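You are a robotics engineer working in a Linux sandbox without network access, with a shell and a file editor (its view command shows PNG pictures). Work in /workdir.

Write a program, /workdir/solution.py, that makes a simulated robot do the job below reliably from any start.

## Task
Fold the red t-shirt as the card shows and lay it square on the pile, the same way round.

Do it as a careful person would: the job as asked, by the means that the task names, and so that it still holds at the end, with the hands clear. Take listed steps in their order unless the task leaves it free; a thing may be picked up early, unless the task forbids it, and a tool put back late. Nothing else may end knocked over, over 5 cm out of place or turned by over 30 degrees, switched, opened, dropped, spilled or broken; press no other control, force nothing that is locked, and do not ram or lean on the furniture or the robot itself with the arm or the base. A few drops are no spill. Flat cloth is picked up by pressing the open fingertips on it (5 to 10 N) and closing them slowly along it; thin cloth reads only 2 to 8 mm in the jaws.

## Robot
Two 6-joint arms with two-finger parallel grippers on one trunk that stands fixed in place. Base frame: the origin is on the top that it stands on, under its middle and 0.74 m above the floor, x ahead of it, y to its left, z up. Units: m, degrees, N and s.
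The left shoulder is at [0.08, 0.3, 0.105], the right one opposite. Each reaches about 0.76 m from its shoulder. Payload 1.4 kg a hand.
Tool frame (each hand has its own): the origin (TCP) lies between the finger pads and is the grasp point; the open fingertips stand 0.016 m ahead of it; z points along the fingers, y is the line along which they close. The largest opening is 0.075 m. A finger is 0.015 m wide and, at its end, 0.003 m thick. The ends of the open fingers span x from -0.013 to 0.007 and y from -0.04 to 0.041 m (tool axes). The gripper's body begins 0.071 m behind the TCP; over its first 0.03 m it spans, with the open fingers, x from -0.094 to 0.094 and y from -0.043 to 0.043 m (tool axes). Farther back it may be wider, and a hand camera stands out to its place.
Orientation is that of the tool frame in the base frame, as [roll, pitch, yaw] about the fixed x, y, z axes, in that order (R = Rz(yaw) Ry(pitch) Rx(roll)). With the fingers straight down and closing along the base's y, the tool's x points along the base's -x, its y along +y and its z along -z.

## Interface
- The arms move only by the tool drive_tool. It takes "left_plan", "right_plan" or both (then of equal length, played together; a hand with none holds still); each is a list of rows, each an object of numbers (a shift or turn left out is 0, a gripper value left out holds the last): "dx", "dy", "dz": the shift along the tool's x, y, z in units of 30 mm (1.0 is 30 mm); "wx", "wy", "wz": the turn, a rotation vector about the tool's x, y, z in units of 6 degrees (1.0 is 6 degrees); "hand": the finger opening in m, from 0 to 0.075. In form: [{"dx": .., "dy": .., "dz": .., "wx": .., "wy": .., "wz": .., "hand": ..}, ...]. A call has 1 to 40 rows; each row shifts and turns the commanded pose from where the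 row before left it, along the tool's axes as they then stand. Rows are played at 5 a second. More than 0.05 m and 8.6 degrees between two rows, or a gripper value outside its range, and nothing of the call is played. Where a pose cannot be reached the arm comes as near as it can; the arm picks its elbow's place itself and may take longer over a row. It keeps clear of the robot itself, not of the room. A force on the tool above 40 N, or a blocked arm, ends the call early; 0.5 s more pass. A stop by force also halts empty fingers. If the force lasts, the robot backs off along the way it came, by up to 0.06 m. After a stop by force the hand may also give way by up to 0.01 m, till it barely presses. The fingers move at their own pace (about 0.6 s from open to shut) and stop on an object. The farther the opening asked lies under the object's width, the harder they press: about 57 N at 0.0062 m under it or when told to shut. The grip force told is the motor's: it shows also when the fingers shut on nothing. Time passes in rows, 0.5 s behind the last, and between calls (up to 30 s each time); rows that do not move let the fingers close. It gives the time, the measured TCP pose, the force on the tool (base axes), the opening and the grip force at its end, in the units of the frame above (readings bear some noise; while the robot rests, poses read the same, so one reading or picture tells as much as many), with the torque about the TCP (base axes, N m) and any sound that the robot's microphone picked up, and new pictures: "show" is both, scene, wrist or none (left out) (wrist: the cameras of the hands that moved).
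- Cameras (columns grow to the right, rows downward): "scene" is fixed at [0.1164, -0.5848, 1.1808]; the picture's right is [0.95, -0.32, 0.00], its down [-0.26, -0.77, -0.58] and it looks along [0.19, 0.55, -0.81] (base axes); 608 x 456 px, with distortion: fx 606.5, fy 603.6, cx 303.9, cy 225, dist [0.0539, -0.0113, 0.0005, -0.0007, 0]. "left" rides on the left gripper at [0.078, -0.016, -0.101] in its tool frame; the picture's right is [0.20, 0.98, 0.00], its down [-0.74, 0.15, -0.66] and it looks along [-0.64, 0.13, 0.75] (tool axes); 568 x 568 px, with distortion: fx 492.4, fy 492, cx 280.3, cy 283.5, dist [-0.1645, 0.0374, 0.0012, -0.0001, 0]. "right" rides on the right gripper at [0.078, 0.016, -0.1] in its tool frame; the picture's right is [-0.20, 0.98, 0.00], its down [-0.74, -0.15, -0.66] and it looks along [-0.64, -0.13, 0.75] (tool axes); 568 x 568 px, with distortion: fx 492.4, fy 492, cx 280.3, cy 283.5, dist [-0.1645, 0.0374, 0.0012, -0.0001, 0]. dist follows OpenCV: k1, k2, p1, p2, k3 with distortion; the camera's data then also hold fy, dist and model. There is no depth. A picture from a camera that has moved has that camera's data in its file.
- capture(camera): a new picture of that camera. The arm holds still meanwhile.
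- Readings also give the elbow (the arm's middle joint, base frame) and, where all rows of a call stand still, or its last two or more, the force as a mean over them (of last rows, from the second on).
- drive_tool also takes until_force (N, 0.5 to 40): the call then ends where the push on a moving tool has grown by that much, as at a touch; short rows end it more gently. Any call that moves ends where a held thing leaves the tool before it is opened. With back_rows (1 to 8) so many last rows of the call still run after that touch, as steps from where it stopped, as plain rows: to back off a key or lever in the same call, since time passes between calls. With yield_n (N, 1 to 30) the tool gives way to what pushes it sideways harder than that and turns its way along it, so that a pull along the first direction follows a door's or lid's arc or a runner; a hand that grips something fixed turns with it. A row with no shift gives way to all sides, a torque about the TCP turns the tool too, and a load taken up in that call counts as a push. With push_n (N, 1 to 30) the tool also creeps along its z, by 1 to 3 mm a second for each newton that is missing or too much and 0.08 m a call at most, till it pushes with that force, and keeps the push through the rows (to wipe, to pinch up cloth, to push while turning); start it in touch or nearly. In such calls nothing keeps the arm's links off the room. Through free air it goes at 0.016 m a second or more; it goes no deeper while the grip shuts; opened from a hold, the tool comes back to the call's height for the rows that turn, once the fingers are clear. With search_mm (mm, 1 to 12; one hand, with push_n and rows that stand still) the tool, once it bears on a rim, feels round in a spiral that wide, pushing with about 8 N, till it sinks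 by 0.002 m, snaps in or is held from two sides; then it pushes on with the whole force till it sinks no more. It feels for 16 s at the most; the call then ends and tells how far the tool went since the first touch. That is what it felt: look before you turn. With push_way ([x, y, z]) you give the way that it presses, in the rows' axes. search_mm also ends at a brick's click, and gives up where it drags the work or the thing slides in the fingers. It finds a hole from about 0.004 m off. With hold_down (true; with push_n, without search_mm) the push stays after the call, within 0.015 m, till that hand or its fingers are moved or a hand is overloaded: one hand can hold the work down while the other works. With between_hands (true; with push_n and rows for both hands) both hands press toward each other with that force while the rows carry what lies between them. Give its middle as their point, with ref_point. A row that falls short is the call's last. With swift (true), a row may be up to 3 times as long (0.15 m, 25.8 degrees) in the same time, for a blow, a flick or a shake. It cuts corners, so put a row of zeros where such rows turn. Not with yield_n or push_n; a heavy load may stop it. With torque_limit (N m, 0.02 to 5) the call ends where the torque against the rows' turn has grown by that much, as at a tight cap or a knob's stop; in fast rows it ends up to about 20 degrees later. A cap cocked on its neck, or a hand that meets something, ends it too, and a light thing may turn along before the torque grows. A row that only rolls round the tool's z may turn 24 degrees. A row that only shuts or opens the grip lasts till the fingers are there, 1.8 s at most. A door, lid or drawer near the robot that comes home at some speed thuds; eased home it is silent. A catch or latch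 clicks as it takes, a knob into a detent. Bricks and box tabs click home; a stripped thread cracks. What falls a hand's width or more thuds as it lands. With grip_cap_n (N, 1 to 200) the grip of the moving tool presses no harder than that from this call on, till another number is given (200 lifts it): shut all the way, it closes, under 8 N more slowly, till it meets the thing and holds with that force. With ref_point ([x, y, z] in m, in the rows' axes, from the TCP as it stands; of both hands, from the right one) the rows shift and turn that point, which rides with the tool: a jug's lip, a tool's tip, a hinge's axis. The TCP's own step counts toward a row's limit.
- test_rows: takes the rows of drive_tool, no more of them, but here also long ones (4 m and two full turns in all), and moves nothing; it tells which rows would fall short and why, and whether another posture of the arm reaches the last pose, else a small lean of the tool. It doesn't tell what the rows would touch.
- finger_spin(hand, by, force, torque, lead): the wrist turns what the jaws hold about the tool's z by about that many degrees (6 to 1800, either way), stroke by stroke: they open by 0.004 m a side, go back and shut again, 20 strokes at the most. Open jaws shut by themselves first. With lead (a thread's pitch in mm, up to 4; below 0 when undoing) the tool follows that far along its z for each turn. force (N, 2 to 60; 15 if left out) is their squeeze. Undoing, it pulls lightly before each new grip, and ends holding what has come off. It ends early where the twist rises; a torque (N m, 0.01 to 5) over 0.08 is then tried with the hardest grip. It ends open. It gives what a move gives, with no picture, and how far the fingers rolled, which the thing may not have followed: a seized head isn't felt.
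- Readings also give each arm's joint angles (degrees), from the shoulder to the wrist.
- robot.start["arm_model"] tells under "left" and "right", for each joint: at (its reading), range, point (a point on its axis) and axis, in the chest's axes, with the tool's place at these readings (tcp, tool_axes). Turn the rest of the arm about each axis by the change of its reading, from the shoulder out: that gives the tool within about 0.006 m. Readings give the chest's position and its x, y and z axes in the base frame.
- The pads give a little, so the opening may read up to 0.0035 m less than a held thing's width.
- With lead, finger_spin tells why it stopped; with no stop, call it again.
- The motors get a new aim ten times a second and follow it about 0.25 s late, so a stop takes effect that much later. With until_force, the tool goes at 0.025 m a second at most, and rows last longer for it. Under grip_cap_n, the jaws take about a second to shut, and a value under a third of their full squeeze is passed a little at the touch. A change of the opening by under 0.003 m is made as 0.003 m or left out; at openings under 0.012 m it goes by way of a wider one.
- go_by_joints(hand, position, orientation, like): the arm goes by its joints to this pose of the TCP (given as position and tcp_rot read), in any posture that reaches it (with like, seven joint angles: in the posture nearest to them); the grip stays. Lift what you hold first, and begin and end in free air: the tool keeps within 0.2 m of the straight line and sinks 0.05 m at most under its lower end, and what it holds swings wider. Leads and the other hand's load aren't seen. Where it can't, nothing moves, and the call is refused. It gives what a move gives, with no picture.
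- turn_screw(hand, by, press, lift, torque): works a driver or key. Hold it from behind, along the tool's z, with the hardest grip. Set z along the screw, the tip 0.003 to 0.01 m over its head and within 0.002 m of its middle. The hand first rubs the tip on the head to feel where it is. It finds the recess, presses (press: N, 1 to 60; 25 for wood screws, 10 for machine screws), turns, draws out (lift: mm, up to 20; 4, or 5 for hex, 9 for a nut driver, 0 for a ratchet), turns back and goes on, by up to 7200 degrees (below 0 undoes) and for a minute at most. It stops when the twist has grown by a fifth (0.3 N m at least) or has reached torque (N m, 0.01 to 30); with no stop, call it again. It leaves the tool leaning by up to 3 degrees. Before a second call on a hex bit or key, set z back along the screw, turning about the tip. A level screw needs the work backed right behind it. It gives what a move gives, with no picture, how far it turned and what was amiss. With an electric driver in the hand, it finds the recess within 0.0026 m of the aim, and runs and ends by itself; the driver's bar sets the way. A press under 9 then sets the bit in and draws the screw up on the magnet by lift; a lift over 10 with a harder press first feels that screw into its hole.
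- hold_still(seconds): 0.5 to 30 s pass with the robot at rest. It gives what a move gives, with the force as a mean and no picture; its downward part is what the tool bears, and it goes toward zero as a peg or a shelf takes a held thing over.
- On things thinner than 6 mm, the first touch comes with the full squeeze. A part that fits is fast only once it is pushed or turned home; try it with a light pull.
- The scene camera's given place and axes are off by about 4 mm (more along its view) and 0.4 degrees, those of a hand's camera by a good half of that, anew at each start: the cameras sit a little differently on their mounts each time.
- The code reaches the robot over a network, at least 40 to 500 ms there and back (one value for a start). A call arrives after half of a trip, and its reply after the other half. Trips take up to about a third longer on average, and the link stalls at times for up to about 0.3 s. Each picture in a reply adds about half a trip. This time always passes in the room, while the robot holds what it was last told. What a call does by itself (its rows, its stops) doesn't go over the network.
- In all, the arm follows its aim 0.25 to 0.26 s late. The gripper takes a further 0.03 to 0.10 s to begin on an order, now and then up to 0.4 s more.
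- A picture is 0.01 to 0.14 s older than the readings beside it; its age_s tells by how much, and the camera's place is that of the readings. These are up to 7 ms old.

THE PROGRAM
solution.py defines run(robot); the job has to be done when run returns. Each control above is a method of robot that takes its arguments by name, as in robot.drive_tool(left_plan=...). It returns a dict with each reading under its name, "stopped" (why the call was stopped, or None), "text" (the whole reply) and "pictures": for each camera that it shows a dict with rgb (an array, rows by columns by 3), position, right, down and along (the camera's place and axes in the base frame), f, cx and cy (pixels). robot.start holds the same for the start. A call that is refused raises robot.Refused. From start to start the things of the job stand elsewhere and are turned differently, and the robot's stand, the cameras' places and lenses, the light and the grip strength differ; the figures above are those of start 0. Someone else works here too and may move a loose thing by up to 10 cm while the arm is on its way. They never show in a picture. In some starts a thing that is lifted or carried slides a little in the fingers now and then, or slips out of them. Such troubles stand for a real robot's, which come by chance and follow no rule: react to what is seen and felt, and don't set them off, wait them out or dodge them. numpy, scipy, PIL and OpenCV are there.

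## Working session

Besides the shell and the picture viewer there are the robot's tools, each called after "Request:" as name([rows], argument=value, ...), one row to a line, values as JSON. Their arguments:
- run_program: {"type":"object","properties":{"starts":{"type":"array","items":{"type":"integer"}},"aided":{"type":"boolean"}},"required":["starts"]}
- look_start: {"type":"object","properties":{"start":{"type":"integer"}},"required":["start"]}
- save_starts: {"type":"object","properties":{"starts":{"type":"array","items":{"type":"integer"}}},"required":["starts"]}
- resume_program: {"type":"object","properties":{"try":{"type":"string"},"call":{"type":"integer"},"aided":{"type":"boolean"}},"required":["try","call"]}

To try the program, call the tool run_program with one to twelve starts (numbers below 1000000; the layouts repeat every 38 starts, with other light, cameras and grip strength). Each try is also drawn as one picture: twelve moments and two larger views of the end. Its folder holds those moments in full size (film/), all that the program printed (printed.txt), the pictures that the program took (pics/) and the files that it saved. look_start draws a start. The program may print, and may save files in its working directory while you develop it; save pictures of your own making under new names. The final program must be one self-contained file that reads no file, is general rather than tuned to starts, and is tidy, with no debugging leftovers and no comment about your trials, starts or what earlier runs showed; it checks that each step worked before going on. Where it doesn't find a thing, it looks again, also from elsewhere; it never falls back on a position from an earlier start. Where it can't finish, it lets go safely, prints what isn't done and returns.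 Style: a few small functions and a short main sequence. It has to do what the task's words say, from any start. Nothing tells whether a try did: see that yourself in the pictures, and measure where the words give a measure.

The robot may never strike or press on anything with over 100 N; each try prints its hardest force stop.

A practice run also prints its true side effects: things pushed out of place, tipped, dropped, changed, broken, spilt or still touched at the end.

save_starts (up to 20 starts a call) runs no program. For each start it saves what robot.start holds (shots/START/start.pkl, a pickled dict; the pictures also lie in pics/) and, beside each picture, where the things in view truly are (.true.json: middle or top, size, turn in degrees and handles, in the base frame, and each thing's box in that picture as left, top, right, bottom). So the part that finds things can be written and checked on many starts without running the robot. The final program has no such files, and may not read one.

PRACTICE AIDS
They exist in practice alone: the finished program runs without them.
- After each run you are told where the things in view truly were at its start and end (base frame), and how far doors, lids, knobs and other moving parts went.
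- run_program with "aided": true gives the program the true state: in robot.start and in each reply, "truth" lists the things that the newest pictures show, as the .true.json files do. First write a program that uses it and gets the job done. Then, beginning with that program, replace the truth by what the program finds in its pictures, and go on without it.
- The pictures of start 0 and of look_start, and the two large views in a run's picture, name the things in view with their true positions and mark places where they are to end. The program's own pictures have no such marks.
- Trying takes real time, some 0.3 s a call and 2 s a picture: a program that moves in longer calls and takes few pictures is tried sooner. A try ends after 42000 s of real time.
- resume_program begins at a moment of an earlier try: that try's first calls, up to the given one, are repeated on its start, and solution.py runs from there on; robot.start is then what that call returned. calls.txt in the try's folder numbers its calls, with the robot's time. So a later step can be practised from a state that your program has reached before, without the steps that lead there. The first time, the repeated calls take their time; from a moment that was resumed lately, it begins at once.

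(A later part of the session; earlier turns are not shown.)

```bash
cd /workdir/dev; cat parts/g_moves.py parts/h_job.py
```

```text
# ----------------------------------------------------------------------------------------------------- looking

def close_views(arms, room, target, count):
    hand = nearer_hand(target)
    return arms.tour(hand, view_postures(room, hand, target, count))


def wide_views(arms, postures):
    return [view for hand in HANDS for view in arms.tour(hand, mirrored(hand, postures))]


def find(arms, room, views, test, z):
    """The shape of a shirt, with more looks where the views miss it or cut it off."""
    try:
        shape = Shape(views, test, z, doubt=0.1)
    except Failed:
        views = views + wide_views(arms, np.r_[TABLE_VIEWS, ROOM_VIEWS])
        shape = Shape(views, test, z, doubt=0.3)
    for _ in range(3):
        blind = shape.rim[at(depth_in(shape.unseen), shape.rim) > -0.008]
        if len(blind) < 3:
            break
        views = views + close_views(arms, room, blind[len(blind) // 2], 1)
        shape = Shape(views, test, z, doubt=0.1)
    return shape


def survey(arms, room, z=0.004):
    return find(arms, room, wide_views(arms, TABLE_VIEWS), is_red, z)


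def inspect(arms, room, near, test, z):
    """The shape of a folded shirt, seen from right above it."""
    for _ in range(3):
        shape = find(arms, room, close_views(arms, room, vec(*near[:2], z), 3), test, z)
        if norm(shape.centre[:2] - near[:2]) < 0.05:
            break
        near = shape.centre
    return shape


def find_packet(arms, room, near, under=0.0):
    shirt = inspect(arms, room, near, is_red, under + 0.012)
    return shirt, *packet_frame(shirt, near[2])


def find_stack(arms, room, near):
    """The shirt on the pile, which has to cover the pile and show its front."""
    shirt, pose, size = find_packet(arms, room, near, PILE_TOP)
    blue, other = votes(shirt.views, is_blue, PILE_TOP - 0.005)
    if (beyond(pose, size, CELLS[(blue > 1.5) & (other < 0.5)]) > 0.02).sum() * CELL ** 2 > 0.0001:
        raise Failed("the shirt does not lie square on the pile")
    red, other = votes(shirt.views, is_red, shirt.z)
    if ((other > red) & (beyond(pose, size, CELLS) < -0.02)).sum() * CELL ** 2 < 0.001:
        raise Failed("the shirt's front is not on top")
    return shirt, pose, size


def find_pile(arms, room, near):
    pile = inspect(arms, room, near, is_blue, 0.035)
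    return pile, pile_frame(pile), PILE_SIZE


# ---------------------------------------------------------------------------------------------- handling cloth

def press_on(arms, shirt, path, opening, force):
    """Sets the open fingertips on the path's first point, unless the shirt has been moved."""
    if path.cost.max() > 150:
        raise Missed("the hands cannot make the next move")
    arms.travel({hand: arms.solve(hand, *goal) for hand, goal in path.step(0).goals.items()}, opening, show="wrist")
    if norm(shirt.centre - arms.room.doubted) > 0.005 and shirt.strayed(list(map(arms.view, path.hands))) > 0.2:
        arms.room.doubted = shirt.centre
        raise Missed("the shirt seems to have been moved")
    try:
        arms.go(path.step(1, 0.03 * UP, speed=0.2), path.step(1, 0.002 * UP, rows=2), path.step(1, rows=1, press=force))
    except Failed as trouble:
        raise Missed(trouble) from None


def pinch(arms, shirt, path, opening=0.036, force=6):
    press_on(arms, shirt, path, opening, force)
    arms.go(Step(dict.fromkeys(path.hands), 0), path.step(1, 0.02 * UP, rows=2))
    if not all(map(arms.holds, path.hands)):
        raise Missed("the fingers shut on no cloth")


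def carry(arms, path, first, last, speed):
    arms.go(*path.steps(first, last, speed))
    if not all(map(arms.holds, path.hands)):
        raise Failed("the cloth slipped out of the fingers")


def let_go(arms, path, opening=0.02):
    arms.go(Step(dict.fromkeys(path.hands), opening), path.step(-2, speed=0.08), path.step(-1))
    arms.trail = unit(level(path.tips[-4] - path.tips[-3]).mean(0))
    arms.park()


def tighten(arms, path, k, lag):
    """Draws the hands apart at a point of the path until the cloth holds them back; returns their distance."""
    for width in np.arange(arms.span() + lag, norm(path.tips[-3, 0] - path.tips[-3, 1]) + 0.095, lag):
        arms.go(path.step(k, width=width, speed=0.2))
        if width - arms.span() > lag:
            break
    return arms.span()


def hang_and_lay(arms, room, shirt, grips, yaw, lay, opening=0.036, slack=15, lag=0.015):
    """Pinches the shirt at grips, lets it hang from a taut edge and lays it down along lay."""
    path = plan_hang(room, grips, yaw, lay, slack)
    pinch(arms, shirt, path, opening)
    carry(arms, path, 2, 4, 0.2)
    path = plan_hang(room, grips, yaw, narrowed(lay, tighten(arms, path, 3, lag) - 0.002), spins=path.spins)
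    for first, last, speed in ((4, 5, 0.1), (5, 6, 0.1), (6, -2, 0.13)):
        carry(arms, path, first, last, speed)
    let_go(arms, path)


def fold_over(arms, room, shirt, points, inward, land, speed, lean, spins=()):
    """Pinches the shirt's edge near two points and folds it over; land tells where the held cloth goes."""
    edge = np.array([shirt.edge(point, inward) for point in points])
    tips = arc(edge + BITE * inward, land(edge + BITE * inward))
    tips[0] = edge + 0.01 * inward
    path = plan_fold(room, tips, bearing(inward) + 90, lean, spins)
    pinch(arms, shirt, path)
    carry(arms, path, 2, 5, speed)
    carry(arms, path, 5, -2, speed)
    let_go(arms, path)


def heap_up(arms, room, shirt, cells, z):
    """Takes the shirt by one of the cells, at height z, and lets it down on the open table."""
    spot = room.open_spot()
    grip = level(cells[norm(cells - spot).argmin()])
    tips = np.array([grip, grip, (grip + spot) / 2, spot, spot]) + np.outer([z, 0.2, 0.33, 0.3, 0.04], UP)
    path = plan_either(room, tips, np.full(5, room.pile[2]), 0, 90)
    pinch(arms, shirt, path, 0.045)
    carry(arms, path, 2, -2, 0.15)
    let_go(arms, path, 0.04)


def slide(arms, path, force):
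    """Takes the fingertips along a path that slides a folded shirt. They keep their force, or else their height."""
    last, rise = len(path.tips) - 3, 0
    for k in range(1, last + 1):
        lag = path.tips[k, 0] - arms.pose(path.hands[0])[0]
        if norm(level(lag)) > 0.045:
            raise Failed("the fingertips have stuck")
        rise = np.clip(-lag[2] if force else rise + 0.7 * lag[2], -0.012, 0.012)
        arms.go(path.step(min(k + 1, last), rise * UP + (k == last) * level(lag), speed=0.08, spin=40, press=force))
    arms.go(path.step(-2, speed=0.1), path.step(-1))
    arms.park()


def put_down(arms):
    """Lays whatever the hands hold up on free table, lets go and parks them."""
    lifted = [hand for hand in HANDS if arms.holds(hand) and arms.pose(hand)[0][2] > 0.05]
    for z in (0.25, 0.04) if lifted else ():
        goals, arms.trail = dict.fromkeys(HANDS, PARKED), vec(0)
        for hand in lifted:
            spot = arms.room.open_spot() + vec(0, 0.12 * SIDE[hand] * (len(lifted) - 1), z)
            goals[hand] = spot, tool(bearing(spot - BASE[hand]))
        with suppress(Failed):
            arms.go(Step(goals, speed=0.15))
    poses = {hand: arms.pose(hand) for hand in HANDS}
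    low = {hand: (level(tip) + HOVER * UP, axes) for hand, (tip, axes) in poses.items() if tip[2] < HOVER}
    with suppress(Failed):
        arms.go(Step(dict.fromkeys(HANDS), 0.04), Step(low, speed=0.15))
    with suppress(Failed):
        arms.park()


@contextmanager
def may_miss(arms, kind=Missed):
    """Lets go after a missed hold, so that the step can be tried again."""
    try:
        yield
    except kind as trouble:
        print("Looking again:", trouble)
        put_down(arms)


def persistent(step):
    """Repeats a step, which begins with a look, while it misses its hold."""
    def tries(arms, room, *known):
        for _ in range(3):
            with may_miss(arms):
                return step(arms, room, *known)
        raise Failed("the fingers got no hold of the shirt")
    return tries


# ----------------------------------------------------------------------------------------------------- the job

def far_corners(room, shirt, trail, by_hem):
    """The two corners of the shirt that are most likely its cuffs, and the directions in which they point.

    In a heap they lie far apart, away from the collar, which sticks out most. After a lay by the hem they stick
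    out sideways. After any other lay, one is the corner that trailed and the other lies farthest from it.
    """
    points, outward, angles = shirt.tips()
    if len(points) < 3:
        (points, outward), angles = along(shirt.rim, 0.05), 0
    apart = norm(points[:, None] - points)
    doubt = room.crowding(points[:, None], 0.015) / 30 + angles / 1500
    worth = -least_strain(np.stack(np.broadcast_arrays(points[:, None], points), 2)[:, :, None]) / 300 - (apart < 0.1)
    if not trail.any():
        doubt += apart[at(depth_in(shirt.depth > 0.05), points).argmin()] < 0.08
    elif by_hem:
        doubt += dot(points - shirt.centre, trail) < -0.03
    else:
        worth[(dot(points, trail) + worth.max(1) - doubt).argmax()] += 1
    both = list(np.unravel_index((worth + apart - doubt - doubt[:, None]).argmax(), worth.shape))
    return points[both], outward[both]


def lay_by_corners(arms, room, shirt, by_hem):
    corners, outward = far_corners(room, shirt, arms.trail, by_hem)
    order = left_first(corners[None])
    grips, yaw = (corners - 0.013 * outward)[order], bearing(outward)[order]
    hang_and_lay(arms, room, shirt, grips, yaw, open_lay(room, grips, yaw), opening=0.04, slack=45, lag=0.025)


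def lay_by_hem(arms, room, shirt, corners):
    """Takes little cloth, with the fingers turned so that the hem's very edge is taut: else the hem rolls over."""
    corners = corners[left_first(corners[None])]
    across = bearing(corners[0] - corners[1])
    side = np.sign(wrap(bearing(shirt.centre - corners[1]) - across))
    inward, yaw = toward(across + 90 * side), across + side * np.array([-15, 15])
    grips = np.array([shirt.edge(point, inward) + 0.006 * inward
                      for point in narrowed(corners, norm(corners[0] - corners[1]) - 0.05)])
    hang_and_lay(arms, room, shirt, grips, yaw, flat_lay(room, grips, yaw), opening=0.04)


def spread_out(arms, room):
    """Hangs the shirt from far corners until its hem shows, and lays it flat by the hem."""
    hem_lays = tries = 0
    for _ in range(14):
        shirt, tries = survey(arms, room), tries + 1
        frame = hem_lays and flat_frame(shirt)
        if frame:
            return shirt, *frame
        hem = hem_corners(shirt, arms.trail) if hem_lays < 2 and tries < 3 else None
        with may_miss(arms):
            if hem is not None:
                lay_by_hem(arms, room, shirt, hem)
            elif tries < 5:
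                lay_by_corners(arms, room, shirt, hem_lays > 0)
            else:
                heap_up(arms, room, shirt, CELLS[shirt.depth > 0.015], 0)
            hem_lays, tries = 0 if hem is None else hem_lays + 1, 0
    raise Failed("the shirt would not lie flat")


def lay_over(arms, room, shirt, pose, line, side):
    """Hangs the shirt from the line of a side fold and lays it on its other face, with that side folded in."""
    inward = toward(pose[2] + np.array([180, 0]))[::side]
    edge = np.array([shirt.edge(point, way) for point, way in zip(put(pose, line), inward)])
    grips = edge + np.array([[0.02], [HEM_GRIP]])[::side] * inward
    lay = put(room.strips[side][1], laying_sideways(side))
    hang_and_lay(arms, room, shirt, grips, pose[2], lay, opening=(0.036, 0.045)[::side])


@persistent
def turn_flat_shirt(arms, room):
    """Spreads the shirt and turns it over once; returns the side that is folded in and whether it is face down."""
    shirt, pose, hem = spread_out(arms, room)
    side = min(room.strips, key=lambda s: room.strips[s][0] + first_cost(room, put(pose, fold_line(hem, s))))
    lay_over(arms, room, shirt, pose, fold_line(hem, side), side)
    return side, shows_print(shirt)


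def fold_sides(arms, room, side, face_down):
    """Turns the shirt over till it is face down with one side folded in well, then folds in the other side."""
    for _ in range(5):
        shirt = survey(arms, room)
        pose, middle = half_frame(shirt, side)
        face_down = face_down and not shows_print(shirt)
        with may_miss(arms):
            if face_down and abs(middle) < 0.02 and is_even(shirt, pose, side):
                return fold_second_side(arms, room, shirt, pose, side, np.clip(middle, 0, 0.008))
            border = shirt.border(pose, -side, [HEM_GRIP - LENGTH])[0]
            lay_over(arms, room, shirt, pose, fold_line(-LENGTH, side, border, middle), side)
            face_down = not face_down
    raise Failed("the first side would not fold in evenly")


def fold_second_side(arms, room, shirt, pose, side, wider):
    """Folds the hem's corner and the sleeve over; returns the pose of the strip."""
    hem = shirt.extreme(pose, (-1, -side), x=(-1, -0.3)) + vec(0.018)
    cuff = shirt.extreme(pose, (0.3, -side), x=(-0.25, 1)) + vec(-0.018, side * 0.01)
    fold = np.array([vec(0, -side * y) for y in (min(STRIP, -side * hem[1] - 0.058), STRIP + wider)])

    def land(points):
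        return put(pose, local(pose, points) * [1, -1, 1] + 2 * fold + 0.008 * UP)

    fold_over(arms, room, shirt, put(pose, [hem, cuff]), toward(pose[2] + 90 * side), land, 0.1, 0.9)
    return shifted(pose, 0, -side * wider / 2)


@persistent
def fold_hem(arms, room, near):
    """Folds the hem up to the collar; returns the pose of the packet."""
    shirt = survey(arms, room, 0.006)
    xs = np.linspace(0.03 - LENGTH, -0.05, 10)
    left, right = shirt.border(near, 1, xs), shirt.border(near, -1, xs)
    slope, offset = np.polyfit(xs, (left - right) / 2, 1)
    strip = shifted(near, 0, offset, np.degrees(slope))
    if np.abs(local(strip, shirt.rim)[:, 1]).max() > STRIP + 0.022 or (left + right).min() < 2 * STRIP - 0.05:
        raise Failed("the sides are not folded in straight")
    corners = np.array([shirt.extreme(strip, (-1, side)) - vec(0, 0.02 * side) for side in (1, -1)])
    top = shirt.extreme(strip, (1, 0))[0]
    crease = top - PILE_SIZE[0] - 0.015
    land = put(strip, (corners - corners.mean(0)) * [0, 1, 0] + vec(2 * crease - corners[:, 0].mean() - BITE, 0, 0.02))
    fold_over(arms, room, shirt, put(strip, corners), toward(strip[2]), lambda _: land, 0.13, 0.45, range(-40, 41, 20))
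    return shifted(strip, top - PILE_SIZE[0] / 2)


def bring(arms, room, look, plan_move, near, goal, within):
    """Slides the packet or the pile until it lies within (distance, angle) of the goal; returns its pose."""
    for _ in range(9):
        shape, near, _ = look(arms, room, near)
        if look is not find_packet:
            room.pile = near
        there = norm(level(near - goal)) < within[0] and abs(wrap(near[2] - goal[2])) < within[1]
        move = None if there else plan_move(room, near, goal)
        if move is None:
            return near
        with may_miss(arms, Failed):
            press_on(arms, shape, move.path, move.opening, move.force)
            if look is not find_packet:
                room.home, room.pile = near if room.home is None else room.home, move.end
            slide(arms, move.path, move.force)
            near = move.end
    raise Failed("a folded shirt would not slide into place")


@persistent
def turn_over(arms, room, near):
    """Lifts the packet by its fold and lays it on the pile, on its other face."""
    room.pile = find_pile(arms, room, room.pile)[1]
    room.keep_off(room.pile)
    shirt, pose, size = find_packet(arms, room, near)
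    inward, fold = toward(pose[2]), put(pose, [(-size[0] / 2, y) for y in (FLIP_GRIP, -FLIP_GRIP)])
    edge = np.array([shirt.edge(point, inward) for point in fold])
    lift = edge + (FLIP_LIFT[..., :1] + PILE_SIZE[0] / 2) * inward + FLIP_LIFT[..., 2:] * UP
    path = plan_flip(room, lift, put(room.pile, FLIP_LAY))
    pinch(arms, shirt, path, 0.05, 8)
    for first, last, speed in ((2, 7, 0.12), (7, 9, 0.1), (9, -2, 0.1)):
        carry(arms, path, first, last, speed)
    let_go(arms, path, 0.025)


def pat_smooth(arms, room, shirt, pose):
    """Pats the shirt on the pile down where it stands up."""
    cells = put(pose, np.stack(np.meshgrid(np.arange(-0.12, 0.12, 0.001), np.arange(-0.1, 0.1, 0.001)), -1))
    heights, sure = relief(shirt.views, cells, PILE_TOP + np.arange(0, 0.06, 0.002))
    heights = cv2.GaussianBlur((heights - PILE_TOP) * (sure > 0.2) * (shirt.inside(cells) > 0.012), (0, 0), 3)
    for _ in range(4):
        if heights.max() < 0.031:
            return
        bump = cells.reshape(-1, 3)[heights.argmax()]
        heights[norm(cells - bump) < 0.04] = 0
        path = plan_either(room, bump + (PILE_TOP + np.array([[0.012], [0.013]])) * UP, np.full(2, pose[2] + 90), 0, 0)
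        with may_miss(arms):
            press_on(arms, shirt, path, 0.03, 0)
            arms.go(path.step(0, speed=0.15))
            arms.park()


def stack(arms, room, packet):
    """Draws the pile within reach of both hands and turns the packet over onto it; returns its pose there."""
    room.pile = find_pile(arms, room, room.pile)[1]
    for _ in range(3):
        spot, dock = flip_places(room, packet)
        packet = bring(arms, room, find_packet, plan_slide, packet, spot, (0.02, 10))
        room.keep_off(packet)
        if abs(wrap(bring(arms, room, find_pile, plan_tow, room.pile, dock, (0.035, 180)) - dock)[2]) < 15:
            break
    turn_over(arms, room, packet)
    shirt, pose, size = find_stack(arms, room, room.pile)
    if np.abs(size - PILE_SIZE).max() > 0.022 or beyond(pose, size, shirt.rim).max() > 0.016:
        raise Failed("the shirt on the pile is not neat")
    pat_smooth(arms, room, shirt, pose)
    return pose


def push_home(arms, room, near):
    room.keep_off()
    pose = bring(arms, room, find_stack, plan_push, near, room.home, (0.015, 12))
    if norm(local(room.home, pose)) > 0.045 or abs(wrap(pose[2] - room.home[2])) > 28:
        raise Failed("the pile is not back in its place")


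def take_off_pile(arms, room):
    """Lays the shirt on the table, if any of it lies on the pile."""
    for _ in range(4):
        room.keep_off(room.pile)
        shirt = find(arms, room, close_views(arms, room, vec(*room.pile[:2], PILE_TOP), 3), is_red, PILE_TOP)
        depth = np.minimum(shirt.depth, -beyond(room.pile, PILE_SIZE, CELLS))
        if depth.max() < 0.015:
            return
        with may_miss(arms):
            heap_up(arms, room, shirt, CELLS[depth >= min(depth.max(), 0.05)], PILE_TOP)
    raise Failed("the shirt would not come off the pile")


def prepare(arms):
    """Calibrates the arms, charts the room, draws the pile aside if it is in the way, and chooses where to work."""
    if arms.room:
        take_off_pile(arms, arms.room)
    arms.park()
    room = arms.room = Room(*calibrate(arms), home=arms.room and arms.room.home)
    room.pile = find_pile(arms, room, room.pile)[1]
    room.keep_off()
    bring(arms, room, find_pile, plan_tow, room.pile, out_of_the_way(room), (0.03, 180))
    room.keep_off(room.pile)
    room.strips = {side: strip_place(room, side) for side in (1, -1)}
    return room


def fold_and_stack(arms):
    room = prepare(arms)
    side, face_down = turn_flat_shirt(arms, room)
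    strip = fold_sides(arms, room, side, face_down)
    packet = fold_hem(arms, room, strip)
    pile = stack(arms, room, packet)
    if room.home is not None:
        push_home(arms, room, pile)


def put_pile_back(arms, room):
    take_off_pile(arms, room)
    room.keep_off()
    bring(arms, room, find_pile, plan_tow, room.pile, room.home, (0.025, 180))


def succeeds(job, arms, *known):
    """Whether a job gets done; where it doesn't, the hands let go."""
    try:
        job(arms, *known)
        return True
    except Failed as trouble:
        print("Letting go:", trouble)
        put_down(arms)
        return False


def run(robot):
    arms = Arms(robot)
    if any(succeeds(fold_and_stack, arms) for _ in range(ATTEMPTS)):
        print("The shirt is folded and lies on the pile.")
        return
    print("Not done: the shirt does not lie neatly folded on the pile.")
    if arms.room and arms.room.home is not None and not succeeds(put_pile_back, arms, arms.room):
        print("Not done: the pile is not back in its place.")
```

```bash
cd /workdir/dev; cat harness.py x_log.py x_full.py; cat t64.py t65.py; ls; ls ../runs | tail -15; df -h /workdir | tail -1
```

```text
# ==== development harness (not part of the final program) ====
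import os as _os, pickle as _pickle, sys as _sys, time as _time, traceback as _tb
_KNOWN = {h + '_' + k for h in HANDS for k in ('position', 'tcp_rot', 'contact_force', 'mean force', 'ft_torque', 'opening', 'grasp_force', 'joint angles', 'elbow')} | {'time_s', 'chest position', 'chest axes', 'head pan, tilt'}
_LOG = []; _FILE = [None]; _STATE = {}
def note(*a):
    if _FILE[0] is None: _FILE[0] = open('notes.txt', 'w')
    print(*[np.round(x, 3).tolist() if isinstance(x, (np.ndarray, float, np.floating)) else x for x in a], file=_FILE[0], flush=True)
def _pack(v): return {**v, 'rgb': cv2.imencode('.jpg', v['rgb'], [cv2.IMWRITE_JPEG_QUALITY, 93, cv2.IMWRITE_JPEG_SAMPLING_FACTOR, cv2.IMWRITE_JPEG_SAMPLING_FACTOR_444])[1], 'unhidden': None}
class Spy:
    def __init__(s, robot): s.r = robot; s.start = robot.start; s.Refused = robot.Refused; s.n = 0
    def drive_tool(s, **k):
        f = _sys._getframe(2); names = []
        while f and len(names) < 4:
            if not f.f_code.co_name.startswith(('<', '_')) and f.f_code.co_name not in ('travel', 'tries', 'go', 'play') and f.f_code.co_name not in names: names.append(f.f_code.co_name)
            f = f.f_back
        if names[0] in _STATE.get('scene', ()) and names[:2] != ['park', 'tour']: k['show'] = 'both' if k['show'] == 'wrist' else 'scene'
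        t = _time.time(); r = s.r.drive_tool(**k); s.n += 1; A = _STATE['arms']; A.reply = r
        hands = [h for h in HANDS if h + '_plan' in k]
        extra = [l[:220] for l in r['text'].split('\n') if l and l.split(':')[0].strip() not in _KNOWN and 'joints allow' not in l and 'so far' not in l]
        note('#%d' % s.n, '<'.join(names[:3]), 't=%.0f real=%.0f rows=%d%s' % (r['time_s'], _time.time() - t, len(k[hands[0] + '_plan']), 'S' * k['swift']),
             *['%s%s e%s F%s o%.4f' % (h[0], np.round(A.pose(h)[0] * 1e3).astype(int).tolist(), np.round((A.pose(h)[0] - posed(h, A.q[h], A.errors[h])[0]) * 1e3).astype(int).tolist(), np.round(r[h + '_contact_force']).astype(int).tolist(), r[h + '_opening']) for h in hands], *extra)
        if extra: print('#%d' % s.n, names[:2], *[e[:150] for e in extra])
        _LOG.append(dict(n=s.n, names=names, time=r['time_s'], truth=r.get('truth'), pics={c: _pack(A.view(c) if c in HANDS else p) for c, p in r['pictures'].items()},
                         tips={h: A.pose(h) for h in HANDS}, state=_pickle.dumps({a: getattr(A, a) for a in ('q', 'sent', 'way', 'push', 'errors')})))
        return r
    def go_by_joints(s, **k):
        r = s.r.go_by_joints(**k); s.n += 1; note('#%d anchor' % s.n, k['hand']); return r
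_init = Arms.__init__
def _spied(s, robot): _STATE['arms'] = s; _init(s, Spy(robot))
Arms.__init__ = _spied
def save():
    A = _STATE['arms']
    _pickle.dump(dict(log=_LOG, optics=A.optics, errors=A.errors, **{k: v for k, v in _STATE.items() if k != 'arms'}), open('log.pkl', 'wb'))
def start_no(): return int(_os.getcwd().split('start')[-1].split('_')[0])
def resumed(robot, run):
    A = Arms(robot); D = _pickle.load(open(f'/workdir/runs/{run}/log.pkl', 'rb'))
    e = min(D['log'], key=lambda l: abs(l['time'] - robot.start['time_s'])); print('resumed at', e['n'], e['names'], e['time'], robot.start['time_s'])
    for k, v in _pickle.loads(e['state']).items(): setattr(A, k, v)
    A.optics = D['optics']; A.robot.n = e['n']; return A, D
def _who(k=2):
    f = _sys._getframe(k)
    while f.f_code.co_name.startswith(('<', '_')): f = f.f_back
    return f.f_code.co_name
def _watch(owner, name, tell):
    inner = owner[name] if isinstance(owner, dict) else getattr(owner, name)
    def _outer(*a, **k):
        try: r = inner(*a, **k)
        except Failed as e:
            note('   ', name + '<' + _who(), 'FAILED', str(e)); raise
        note('   ', name + '<' + _who(), *tell(r, *a, **k)); return r
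    owner.__setitem__(name, _outer) if isinstance(owner, dict) else setattr(owner, name, _outer)
_G = globals()
_watch(Shape, 'fit', lambda r, *a, **k: r)
_watch(Shape, 'strayed', lambda r, *a: [r])
_watch(_G, 'tighten', lambda r, *a: [r])
_watch(_G, 'packet_frame', lambda r, s, *a: [*r, 'out', beyond(*r, s.rim).max()])
_watch(_G, 'shows_print', lambda r, s: [r, int(s.holes.sum())])
_watch(_G, 'strip_place', lambda r, *a: r)
_watch(_G, 'out_of_the_way', lambda r, *a: [r])
_watch(_G, 'flip_places', lambda r, *a: r)
_watch(_G, 'pile_frame', lambda r, *a: [r])
_watch(_G, 'half_frame', lambda r, s, side: ['side', side, 'off', r[1], 'even', is_even(s, r[0], side), s.border(r[0], -side, np.linspace(0.03 - LENGTH, -0.22, 7))])
_watch(_G, 'hem_corners', lambda r, *a: [r])
_watch(_G, 'plan_push', lambda r, room, a, b: [a, b, r and r.end])
_watch(_G, 'flat_frame', lambda r, s: r or [None])
_watch(_G, 'relief', lambda r, *a: [np.percentile(r[0][r[1] > .2] - PILE_TOP, [10, 50, 90, 99])])
_press_on = press_on
def press_on(arms, shirt, path, *a):
    note('    path', _who(), np.round(path.cost).astype(int).tolist(), 'spins', [int(s[0]) for s in path.spins], 'cpu %.0f rss %d' % (_time.process_time(), __import__('resource').getrusage(0).ru_maxrss // 1024))
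    _STATE.setdefault('paths', []).append(dict(n=arms.robot.n, tips=path.tips, hands=path.hands, rim=shirt.rim)); save()
    return _press_on(arms, shirt, path, *a)
_Room = Room.__init__
def _room(s, *a, **k): _Room(s, *a, **k); _STATE['room'] = dict(free=s.free, fixed=s.fixed.astype(np.float32), from_card=s.from_card, home=None)
Room.__init__ = _room
_run = run
_T0 = _time.time(); _LIMIT = 55; _fas = fold_and_stack
class _Late(Exception): pass
def fold_and_stack(arms):
    if _time.time() - _T0 > 60 * _LIMIT: raise _Late
    note('=== ATTEMPT at min %.0f' % ((_time.time() - _T0) / 60))
    try: return _fas(arms)
    except Failed as e: note('=== FAILED', str(e)); raise
def run(robot):
    _STATE['scene'] = ('carry', 'pinch', 'park', 'slide')
    try: _run(robot)
    except _Late: print('late')
    except Exception: _tb.print_exc(limit=-3, file=_sys.stdout)
    finally: save()
# packet before the flip, first and last look at the stack (frame of the true blue), scene zoom
from vw import *
no=int(sys.argv[1]);ims=[];lab=[]
def blue_at(D,n,c='blue'):
    return next((np.r_[t['centre'][:2],t['yaw']+90] for l in sorted(D['log'],key=lambda l:abs(l['n']-n-2)) if l['pics'] for t in l['truth'] or [] if c in t['name']),None)
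for s in map(int,sys.argv[2:]):
    D=load(f'{no:03d}_start{s}');Ls=looks(D);on=[i for i,L in enumerate(Ls) if L['truth'] and L['truth']['centre'][2]>.04]
    ims.append(near(D,Ls[on[0]-1],.16,res=.001));lab.append('%d/%d'%(s,on[0]-1));o=[]
    for i in (on[0],on[-1]):
        L=Ls[i];g=blue_at(D,L['n']);V=[unpack(D,v) for v in L['views']];t=L['truth'];K=np.array(t['own_corners']+[t['neck']]);half=.16
        im=crop(photo(V,.052),g,(half,-half),(half*.88,-half*.88),.001);m=lambda P,c,**k:mark(im,g,P,c,half,half*.88,.001,**k)
        m(K[:2],(0,255,0));m(K[2:4],(0,0,255));m(K[4],(255,0,255));m(put(g,box(.22,.18)),(0,255,255),line=True);m(put(blue_at(D,L['n'],'yellow'),box(.22,.18)),(255,255,0),line=True)
        p=local(g,Shape(V,is_red,.052,.1).rim)*1e3;o+=['| +x %d -x %d +y %d -y %d top %d'%(p[:,0].max()-110,-p[:,0].min()-110,p[:,1].max()-90,-p[:,1].min()-90,t['top_z']*1e3-42)]
        ims.append(im);lab.append(str(i))
    C=np.array(t['corners']);print(s,*o,'size',np.sort([norm(C[1]-C[0]),norm(C[2]-C[1])]).round(3),'neck',(local(g,K[4])[:2]*1e3).round())
    l=[l for l in D['log'] if 'scene' in l['pics']][-1];ims.append(scene(D,l,ims[-1].shape[0],np.array(Ls[-1]['truth']['centre']),.17));lab.append('')
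show(ims,4,lab)
# flip: frames and pile history
from vw import *
no=int(sys.argv[1]);I=lambda v:np.round(v).astype(int).tolist();ims=[];lab=[]
for s in map(int,sys.argv[2:]):
    D=load(f'{no:03d}_start{s}');F=[l for l in D['log'] if 'turn_over' in l['names'] and 'scene' in l['pics'] and l['names'][0] in('pinch','carry','park') and 'tour' not in l['names']][-5:]
    P=[p for p in D['paths'] if p['n']<F[0]['n']][-1];T=P['tips'];e=T[-3].mean(0);g=np.r_[e[:2],bearing(T[-4].mean(0)-e)];g=shifted(g,.085)
    o=[]
    for l in F:
        b=[np.r_[t['centre'][:2],t['yaw']+90] for t in l['truth'] if 'blue' in t['name']]
        o.append(I(np.r_[local(g,b[0])[:2]*1e3,wrap(b[0][2]-g[2])]) if b else None)
    l=F[3];tips=[I(np.r_[local(g,l['tips'][h][0])[:2],l['tips'][h][0][2]-.042]*1e3)+[int(np.degrees(np.arcsin(l['tips'][h][1][:,2]@toward(g[2]))))] for h in HANDS]
    print(s,'blue',*[str(k).replace(',','') for k in o],'tips',*[str(k).replace(',','') for k in tips])
    ims+=[scene(D,l,330,vec(*g[:2],.1) if k else T[1].mean(0),.22) for k,l in enumerate(F)];lab+=[str(s)]+['']*4
show(ims[:20],5,lab)
print([t for t in D['log'][-1]['truth'] or [looks(D)[-1]['truth']] if 'red' in t['name']])
E3.py
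E4.py
__pycache__
all4.sh
c10.py
c11.py
c12.py
c13.py
c4.py
c5.py
c6.py
c7.py
c8.py
c9.py
cal.py
cal2.py
cal3.py
col.py
d1.py
d2.py
d3.py
dry.py
ed.py
edges.py
ev.py
ex.py
fake.py
fk2.py
fk3.py
fk4.py
harness.py
hf.py
job.py
k3.py
kin.py
kin2.py
lay.py
ld.py
lib.py
lv.py
m3.py
mot.py
mot2.py
old1
parts
place.py
plan.py
pr.py
pr2.py
rm.py
rp.py
rz.py
see.py
sp.py
sq.py
sv.py
t1.py
t10.py
t11.py
t12.py
t13.py
t14.py
t15.py
t16.py
t17.py
t18.py
t19.py
t2.py
t20.py
t21.py
t22.py
t23.py
t24.py
t25.py
t26.py
t27.py
t28.py
t29.py
t3.py
t30.py
t31.py
t32.py
t33.py
t34.py
t35.py
t36.py
t4.py
t40.py
t41.py
t42.py
t43.py
t44.py
t45.py
t46.py
t47.py
t48.py
t49.py
t5.py
t50.py
t51.py
t52.py
t53.py
t54.py
t55.py
t56.py
t57.py
t58.py
t59.py
t6.py
t60.py
t61.py
t62.py
t63.py
t64.py
t65.py
t7.py
t8.py
t9.py
tp.py
troom.py
tv.py
util.py
vw.py
x_end.py
x_full.py
x_half.py
x_log.py
x_percept.py
x_pile.py
x_res.py
x_short.py
039_start216
039_start224
040_start231
040_start232
040_start233
040_start235
040_start239
040_start240
040_start244
040_start248
040_start250
040_start254
040_start259
040_start262
928_start96
/dev/vda        252G  8.9G   73G  11% /
```

```bash
cd /workdir/dev; cat vw.py; cat t47.py; cat all4.sh; cat t29.py; cat t40.py
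```

```text
from ld import *
from util import project
from t7 import crop,mark
import functools
load=functools.lru_cache(14)(load)
def looks(D):
    """groups of tour pictures between manipulations: dict(n, what, views(packed), truth, after)"""
    out=[];last='start'
    for l in D['log']:
        if l['names'][0]=='tour':
            if 'calibrate' in l['names'] or 'find_pile' in l['names']: continue
            if not out or out[-1]['closed']: out.append(dict(n=l['n'],after=last,views=[],closed=False,truth=None))
            out[-1]['views']+=[v for c,v in l['pics'].items() if c in HANDS]
            for t in l['truth'] or []:
                if t.get('name','').startswith('red'): out[-1]['truth']=t
        elif 'tour' not in l['names']:
            if out: out[-1]['closed']=True
            for k in ('lay_by_corners','lay_by_hem','lay_over','fold_second_side','fold_hem','slide','turn_over','pat','take_off'):
                if k in l['names']: last=k.replace('lay_by_','').replace('fold_','')
    return out
def top(D,L,z=.004,box_=(.62,.0,.48,-.3),scale=.8,paths=True):
    V=[unpack(D,v) for v in L['views']];P=[p for p in D.get('paths',[]) if p['n']>=L['n']][:1]
    return paint(photo(V,z),[P[0]['tips'][1:-2,i] for i in range(len(P[0]['hands']))] if P and paths else [],P[0]['tips'][1] if P and paths else [],crop=box_,scale=scale)
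def scene(D,l,size=300,centre=None,half=.36):
    v=unpack(D,l['pics']['scene']);c=vec(.33,.08,.12) if centre is None else centre
    u=project(v,c);r=v['f']*half/((c-v['position'])@v['along'])
    M=np.array([[2*r/size,0,u[0]-r],[0,2*r/size,u[1]-r]]);return cv2.warpAffine(v['rgb'],M,(size,size),flags=cv2.INTER_CUBIC|cv2.WARP_INVERSE_MAP)
def runs(no): return sorted([p.split('/')[-1] for p in glob.glob(f'/workdir/runs/{no:03d}_start*')],key=lambda s:int(s.split('start')[1]))
def show(ims,n,lab=None,name='t'): mont(ims,n,f'/workdir/tmp/{name}.png',lab)
def sheet(D,L,box_=(.55,.0,.42,-.28),scale=.85,z=.004,truth=True):
    V=[unpack(D,v) for v in L['views']];t=L['truth'];K=np.array(t['own_corners']+[t['neck']]) if t and truth else [];P=[p for p in D.get('paths',[]) if p['n']>=L['n']][:1]
    return paint(photo(V,z),[put(np.r_[g[:2],0],box(.012,.012)) for g in (P[0]['tips'][1] if P else [])],dots=K,crop=box_,scale=scale)
def table(no,rows,n=4,**k):
    ims=[];lab=[]
    for s,ks in rows:
        D=load(f'{no:03d}_start{s}');L=looks(D)
        for i in ks: ims.append(sheet(D,L[i],**k));lab.append('%d %d %s'%(s,i,L[i]['after']))
    show(ims,n,lab)
def near(D,L,half=.17,z=.012,ang=None,res=.001):
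    V=[unpack(D,v) for v in L['views']];t=L['truth'];K=np.array(t['own_corners']+[t['neck']]);c=np.array(t['centre']);g=np.r_[c[:2],bearing(K[4]-c) if ang is None else ang]
    z=z+(.042 if c[2]>.04 else 0);im=crop(photo(V,z),g,(half,-half),(half*.88,-half*.88),res);m=lambda P,c,**k:mark(im,g,P,c,half,half*.88,res,**k)
    m(K[:2],(0,255,0));m(K[2:4],(0,0,255));m(K[4],(255,0,255));C=np.array(t['corners']);m(np.r_[C,C[:1]],(255,255,255),line=True)
    for p in [p for p in D.get('paths',[]) if p['n']>=L['n']][:1]: m(p['tips'][1],(255,255,0))
    s=sorted([norm(C[1]-C[0]),norm(C[2]-C[1])]);cv2.putText(im,'%dx%d h%d'%(s[1]*1e3,s[0]*1e3,t['top_z']*1e3),(4,im.shape[0]-6),0,.55,(0,0,0),2);return im
def room_of(D,n):
    r=Room.__new__(Room);r.__dict__.update(D['room']);b=troom.LY[n%38]['folded blue t-shirt'];r.pile=np.r_[b["centre"][:2],wrap(b["yaw"]+90)];r.free=depth_in(depth_in(r.free|(np.abs(local(r.pile,CELLS)[...,:2])<(.135,.115)).all(-1))>-.02)>.02;r.keep_off(r.pile);return r
# pile history: per push, in the frame of the pushed face at the start
from vw import *
no=int(sys.argv[1]);I=lambda v:np.round(v).astype(int).tolist()
for s in map(int,sys.argv[2:]):
    D=load(f'{no:03d}_start{s}');log=D['log'];print('==',s)
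    def at_(n,back=False):
        o={}
        for l in log[::-1] if back else log:
            if (l['n']<=n if back else l['n']>=n):
                for t in l['truth'] or []:
                    for c in ('blue','yellow'):
                        if c in t.get('name','') and l['pics']: o.setdefault(c,np.r_[t['centre'][:2],t['yaw']+90])
                if len(o)==2: return o
    for p in D['paths']:
        l=[l for l in log if l['n']==p['n']+1]
        if not l or 'bring' not in l[0]['names'] or p['tips'][1,0,2]<.002: continue
        e=next((l['n'] for l in log if l['n']>p['n']+2 and l['names'][0]=='park'),None);o=e and at_(e);a=at_(p['n']+1,True)
        if not o: continue
        T=p['tips'][1:-2,0];f=a['blue'].copy();f[2]+=90*round(wrap(bearing(f-T[0])-f[2])/90)
        rel=lambda c:I(np.r_[(local(f,o[c])-local(f,a[c]))[:2]*1e3,wrap(o[c][2]-a[c][2])])
        print(' #%d'%p['n'],p['hands'][0][0],'tow ' if T[0,2]>.03 else 'push','face',int(f[2]-a['blue'][2]),I(local(f,T[0])[:2]*1e3),I(local(f,T[-1])[:2]*1e3),'blue',rel('blue'),'yel',rel('yellow'),'at',I(o['blue']*[1e3,1e3,1]),'y-b',I((o['yellow']-o['blue'])*[1e3,1e3,1]))
export OMP_NUM_THREADS=1 OPENBLAS_NUM_THREADS=1
(K=2 python3 fk4.py ${1:-0 1 2 3 5 7 8 13 14 15 16 17 18 22 23 24 27 29 30 32 36 37} > /tmp/a.txt 2>&1 &  python3 fk4.py ${2:-4 9 20 33 28 6 31 10 25 12 19 21 11f 26f 34f} > /tmp/b.txt 2>&1; wait); cat /tmp/a.txt /tmp/b.txt | sed 's/The shirt is folded and lies on the pile.//; s/t [0-9]* calls [0-9]* cpu [0-9]* |//; s/aside //; s/Not done.*//' | tr '\n' ' ' | sed 's/==/\n/g' | tr -s ' \t' ' ' | cut -c1-220
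from vw import *
no=int(sys.argv[1]);ims=[];lab=[];n=int(sys.argv[2])
for a in sys.argv[3:]:
    s=int(a.split(':')[0]);D=load(f'{no:03d}_start{s}');Ls=looks(D)
    ks=list(map(int,a.split(':')[1].split(','))) if ':' in a else range(1,len(Ls))
    for i in ks:
        ims.append(sheet(D,Ls[i],box_=(.6,-.02,.44,-.3),scale=.72));lab.append('%d/%d %s'%(s,i,Ls[i]['after'][:8]))
show(ims,n,lab)
# scene frames between two looks: run start:look ...
from vw import *
no=int(sys.argv[1]);n=int(sys.argv[2]);ims=[];lab=[]
for a in sys.argv[3:]:
    s,k=map(int,a.split(':'));D=load(f'{no:03d}_start{s}');Ls=looks(D);a,b=Ls[k]['n'],Ls[k+1]['n'] if k+1<len(Ls) else 1e9
    F=[l for l in D['log'] if a<=l['n']<b and 'scene' in l['pics']][:n]
    ims+=[scene(D,l,300,vec(.36,.08,.14),.33) for l in F];lab+=['%d #%d'%(s,l['n']) for l in F];ims+=[ims[0]*0]*(n-len(F));lab+=['']*(n-len(F))
show(ims,n,lab)
```

```bash
cd /workdir/dev; python t64.py 40 231 244 250 235
```

```text
231 | +x 22 -x -1 +y 4 -y 17 top 41 | +x 24 -x -6 +y 2 -y 15 top 42 size [0.16  0.195] neck [129.  -7.]
244 | +x 45 -x -31 +y 8 -y 23 top 37 | +x 40 -x -35 +y 6 -y 19 top 41 size [0.153 0.196] neck [140. -31.]
250 | +x 31 -x 7 +y 15 -y 5 top 35 | +x 27 -x 12 +y 14 -y 8 top 39 size [0.166 0.207] neck [133.  17.]
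235 | +x 9 -x 14 +y 9 -y 15 top 40 | +x 8 -x 6 +y 3 -y 14 top 42 size [0.176 0.199] neck [111.  -0.]
```

View /workdir/tmp/t.png

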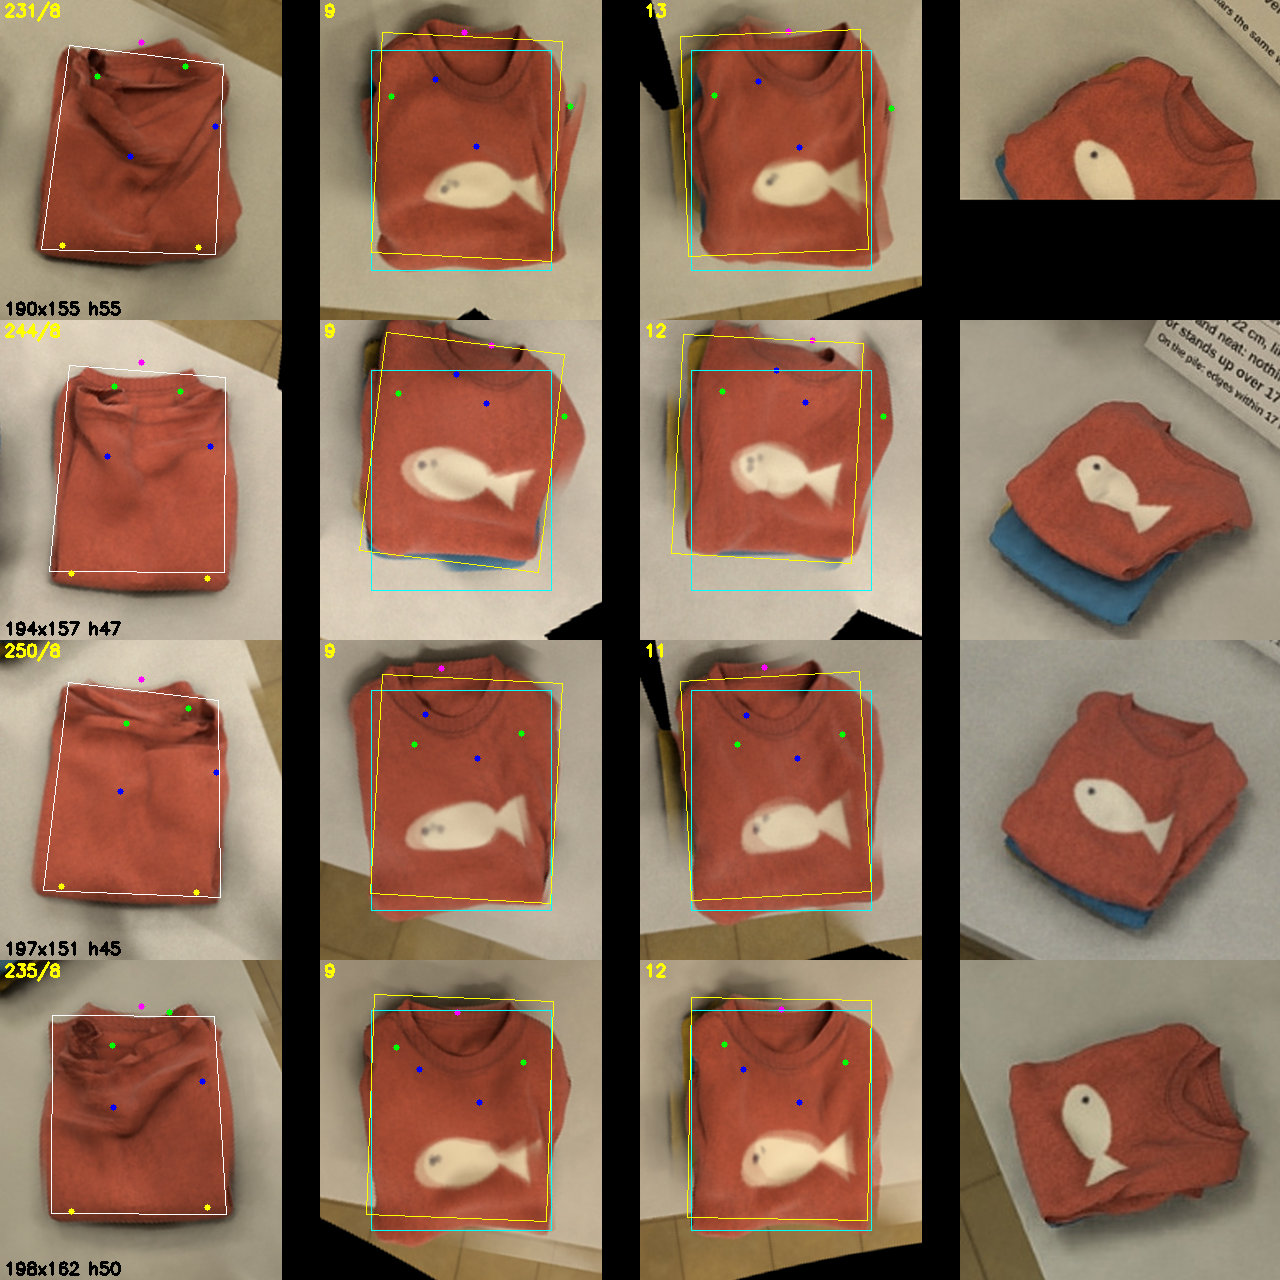

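```bash
cd /workdir/dev; python t47.py 40 231 244 250 235 233 240 248 254 259| tr -d ','; python t65.py 40 231 244 250 235 233 240 248 254 259 262 239 | head -11
```

```text
== 231
 #203 l tow  face -90 [-34 10] [-287 -95] blue [-251 -87 22] yel [-258 -82 22] at [393 238 141] y-b [-6 13 -3]
 #260 l push face -90 [-127 14] [23 13] blue [123 -20 -9] yel [108 -14 -3] at [493 316 132] y-b [-21 5 3]
 #274 l push face -90 [-125 12] [3 -5] blue [102 -5 3] yel [99 -4 2] at [572 380 135] y-b [-24 4 2]
 #288 l push face -90 [-125 21] [-59 19] blue [43 -6 -9] yel [53 -8 -9] at [607 406 126] y-b [-16 10 2]
== 244
 #207 l tow  face -90 [-42 11] [-197 -44] blue [-151 -39 19] yel [-158 -37 19] at [369 283 154] y-b [-8 10 -3]
 #266 l push face -90 [-131 56] [-29 48] blue [65 -22 -13] yel [60 -18 -9] at [441 332 146] y-b [-32 8 -3]
 #280 l push face -90 [-131 36] [-41 30] blue [69 -7 -1] yel [67 -6 -1] at [485 385 145] y-b [-34 7 -3]
== 250
 #213 l tow  face -90 [-38 9] [-251 -7] blue [-210 -7 16] yel [-217 -4 16] at [463 197 152] y-b [-9 10 -3]
 #254 l push face -90 [-136 14] [19 37] blue [115 -15 -21] yel [107 -9 -14] at [534 290 132] y-b [-17 5 4]
 #268 l push face -90 [-132 3] [-18 13] blue [89 -2 -5] yel [94 -3 -6] at [602 348 127] y-b [-13 8 3]
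== 235
 #199 l tow  face -90 [-38 9] [-263 -13] blue [10 2 -2] yel [6 1 -1] at [628 338 129] y-b [0 13 -1]
 #209 l tow  face -90 [-38 8] [-272 -25] blue [-227 -17 17] yel [-240 -15 16] at [462 182 146] y-b [-11 6 -2]
 #264 l push face -90 [-132 3] [9 18] blue [98 -17 -16] yel [101 -19 -14] at [531 254 130] y-b [-8 7 0]
 #278 l push face -90 [-129 1] [21 -2] blue [115 -12 -3] yel [116 -11 -4] at [627 319 127] y-b [-8 8 -1]
== 233
 #47 l tow  face 180 [-43 2] [-103 20] blue [-58 19 1] yel [-57 19 1] at [446 441 127] y-b [5 16 -3]
 #414 l tow  face -90 [-45 2] [-214 -106] blue [-166 -91 18] yel [-181 -88 18] at [368 268 145] y-b [-9 10 -3]
== 240
 #49 l tow  face 90 [-32 6] [-136 51] blue [-105 47 0] yel [-105 47 0] at [585 335 157] y-b [-7 11 -2]
 #262 l tow  face -90 [-34 10] [-235 82] blue [-199 69 -7] yel [-202 71 -7] at [444 179 150] y-b [-10 9 -2]
 #315 l push face -90 [-131 0] [-18 6] blue [79 5 1] yel [78 3 2] at [490 245 152] y-b [-9 8 -1]
== 248
 #214 l tow  face -90 [-34 -2] [-383 44] blue [-7 -2 1] yel [-7 -2 1] at [558 534 163] y-b [-5 13 -2]
 #226 l tow  face -90 [-33 -2] [-375 53] blue [-340 47 -16] yel [-343 50 -17] at [414 223 147] y-b [-9 11 -3]
 #273 l push face -90 [-139 2] [11 9] blue [111 3 -1] yel [98 4 2] at [474 316 146] y-b [-17 -1 0]
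 #287 l push face -90 [-134 1] [6 -1] blue [106 13 9] yel [108 9 8] at [523 411 155] y-b [-13 -1 -1]
 #303 l push face -90 [-133 1] [19 -4] blue [115 2 4] yel [115 0 5] at [570 516 159] y-b [-11 -2 0]
== 254
 #178 r tow  face -90 [-38 5] [-492 -32] blue [-451 -27 8] yel [-444 -24 9] at [323 -153 -11] y-b [7 -15 -2]
 #235 l push face -90 [-134 0] [4 -6] blue [102 -4 1] yel [91 -2 2] at [299 -253 -9] y-b [12 -4 -2]
 #249 r push face -90 [-130 4] [9 4] blue [113 -1 -4] yel [111 -2 -3] at [280 -364 -13] y-b [12 -2 -1]
 #263 r push face -90 [-131 5] [20 10] blue [123 -1 -5] yel [121 -2 -5] at [251 -484 -18] y-b [12 1 -1]
 #279 r push face -90 [-131 6] [8 6] blue [115 4 -2] yel [110 4 -3] at [219 -594 -20] y-b [14 5 -2]
== 259
 #51 l tow  face 90 [-33 -8] [-204 -91] blue [-169 -75 -3] yel [-166 -73 -2] at [584 392 119] y-b [2 12 -2]
 #226 l tow  face -90 [-33 -7] [-349 -143] blue [-312 -116 28] yel [-324 -113 27] at [367 139 147] y-b [-10 9 -3]
 #279 r push face -90 [-131 2] [34 0] blue [132 -31 -19] yel [134 -31 -18] at [478 223 127] y-b [-13 16 0]
231 blue [-6 3 -1] [-6 3 -1] [-6 3 -1] [-15 3 -1] [-15 3 -1] tips [-84 -68 18 -5] [-84 63 23 33]
244 blue [-26 -13 4] [-26 -13 4] [-26 -13 4] [-35 -13 4] [-35 -13 4] tips [-81 -64 17 0] [-83 64 23 25]
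250 blue [-5 -3 -1] [-5 -3 -1] [-5 -3 -1] [-11 -2 0] [-11 -2 0] tips [-81 -68 17 -7] [-88 66 22 17]
235 blue [-6 -1 -1] [-6 -1 -1] [-6 -1 -1] [-6 -1 -1] [-6 -1 -1] tips [-82 -67 18 -7] [-84 65 21 24]
233 blue [-23 -14 4] [-23 -14 4] [-23 -14 4] [-28 -13 5] [-28 -13 5] tips [-83 -68 22 -6] [-87 65 19 33]
240 blue [-5 -2 -1] [-5 -2 -1] [-5 -2 -1] [-18 -3 0] [-18 -3 0] tips [-86 -65 20 -11] [-86 61 23 21]
248 blue [-7 1 -1] [-7 1 -1] [-7 1 -1] [-9 1 -1] [-9 1 -1] tips [-80 -64 14 -11] [-80 67 17 27]
254 blue [0 -1 -1] [0 -1 -1] [0 -1 -1] [-2 -1 0] [-2 -1 0] tips [-78 66 23 18] [-81 -66 17 20]
259 blue [-3 -3 -1] [-3 -3 -1] [-3 -3 -1] [-7 -2 -1] [-7 -2 -1] tips [-83 -67 15 -12] [-86 65 17 30]
262 blue [10 -9 -1] [10 -9 -1] [10 -9 -1] [0 -9 0] [0 -9 0] tips [-80 55 23 -9] [-83 -67 18 32]
239 blue [0 0 -1] [0 0 -1] [0 0 -1] [-5 0 -1] [-5 0 -1] tips [-80 64 19 31] [-81 -68 17 6]
```

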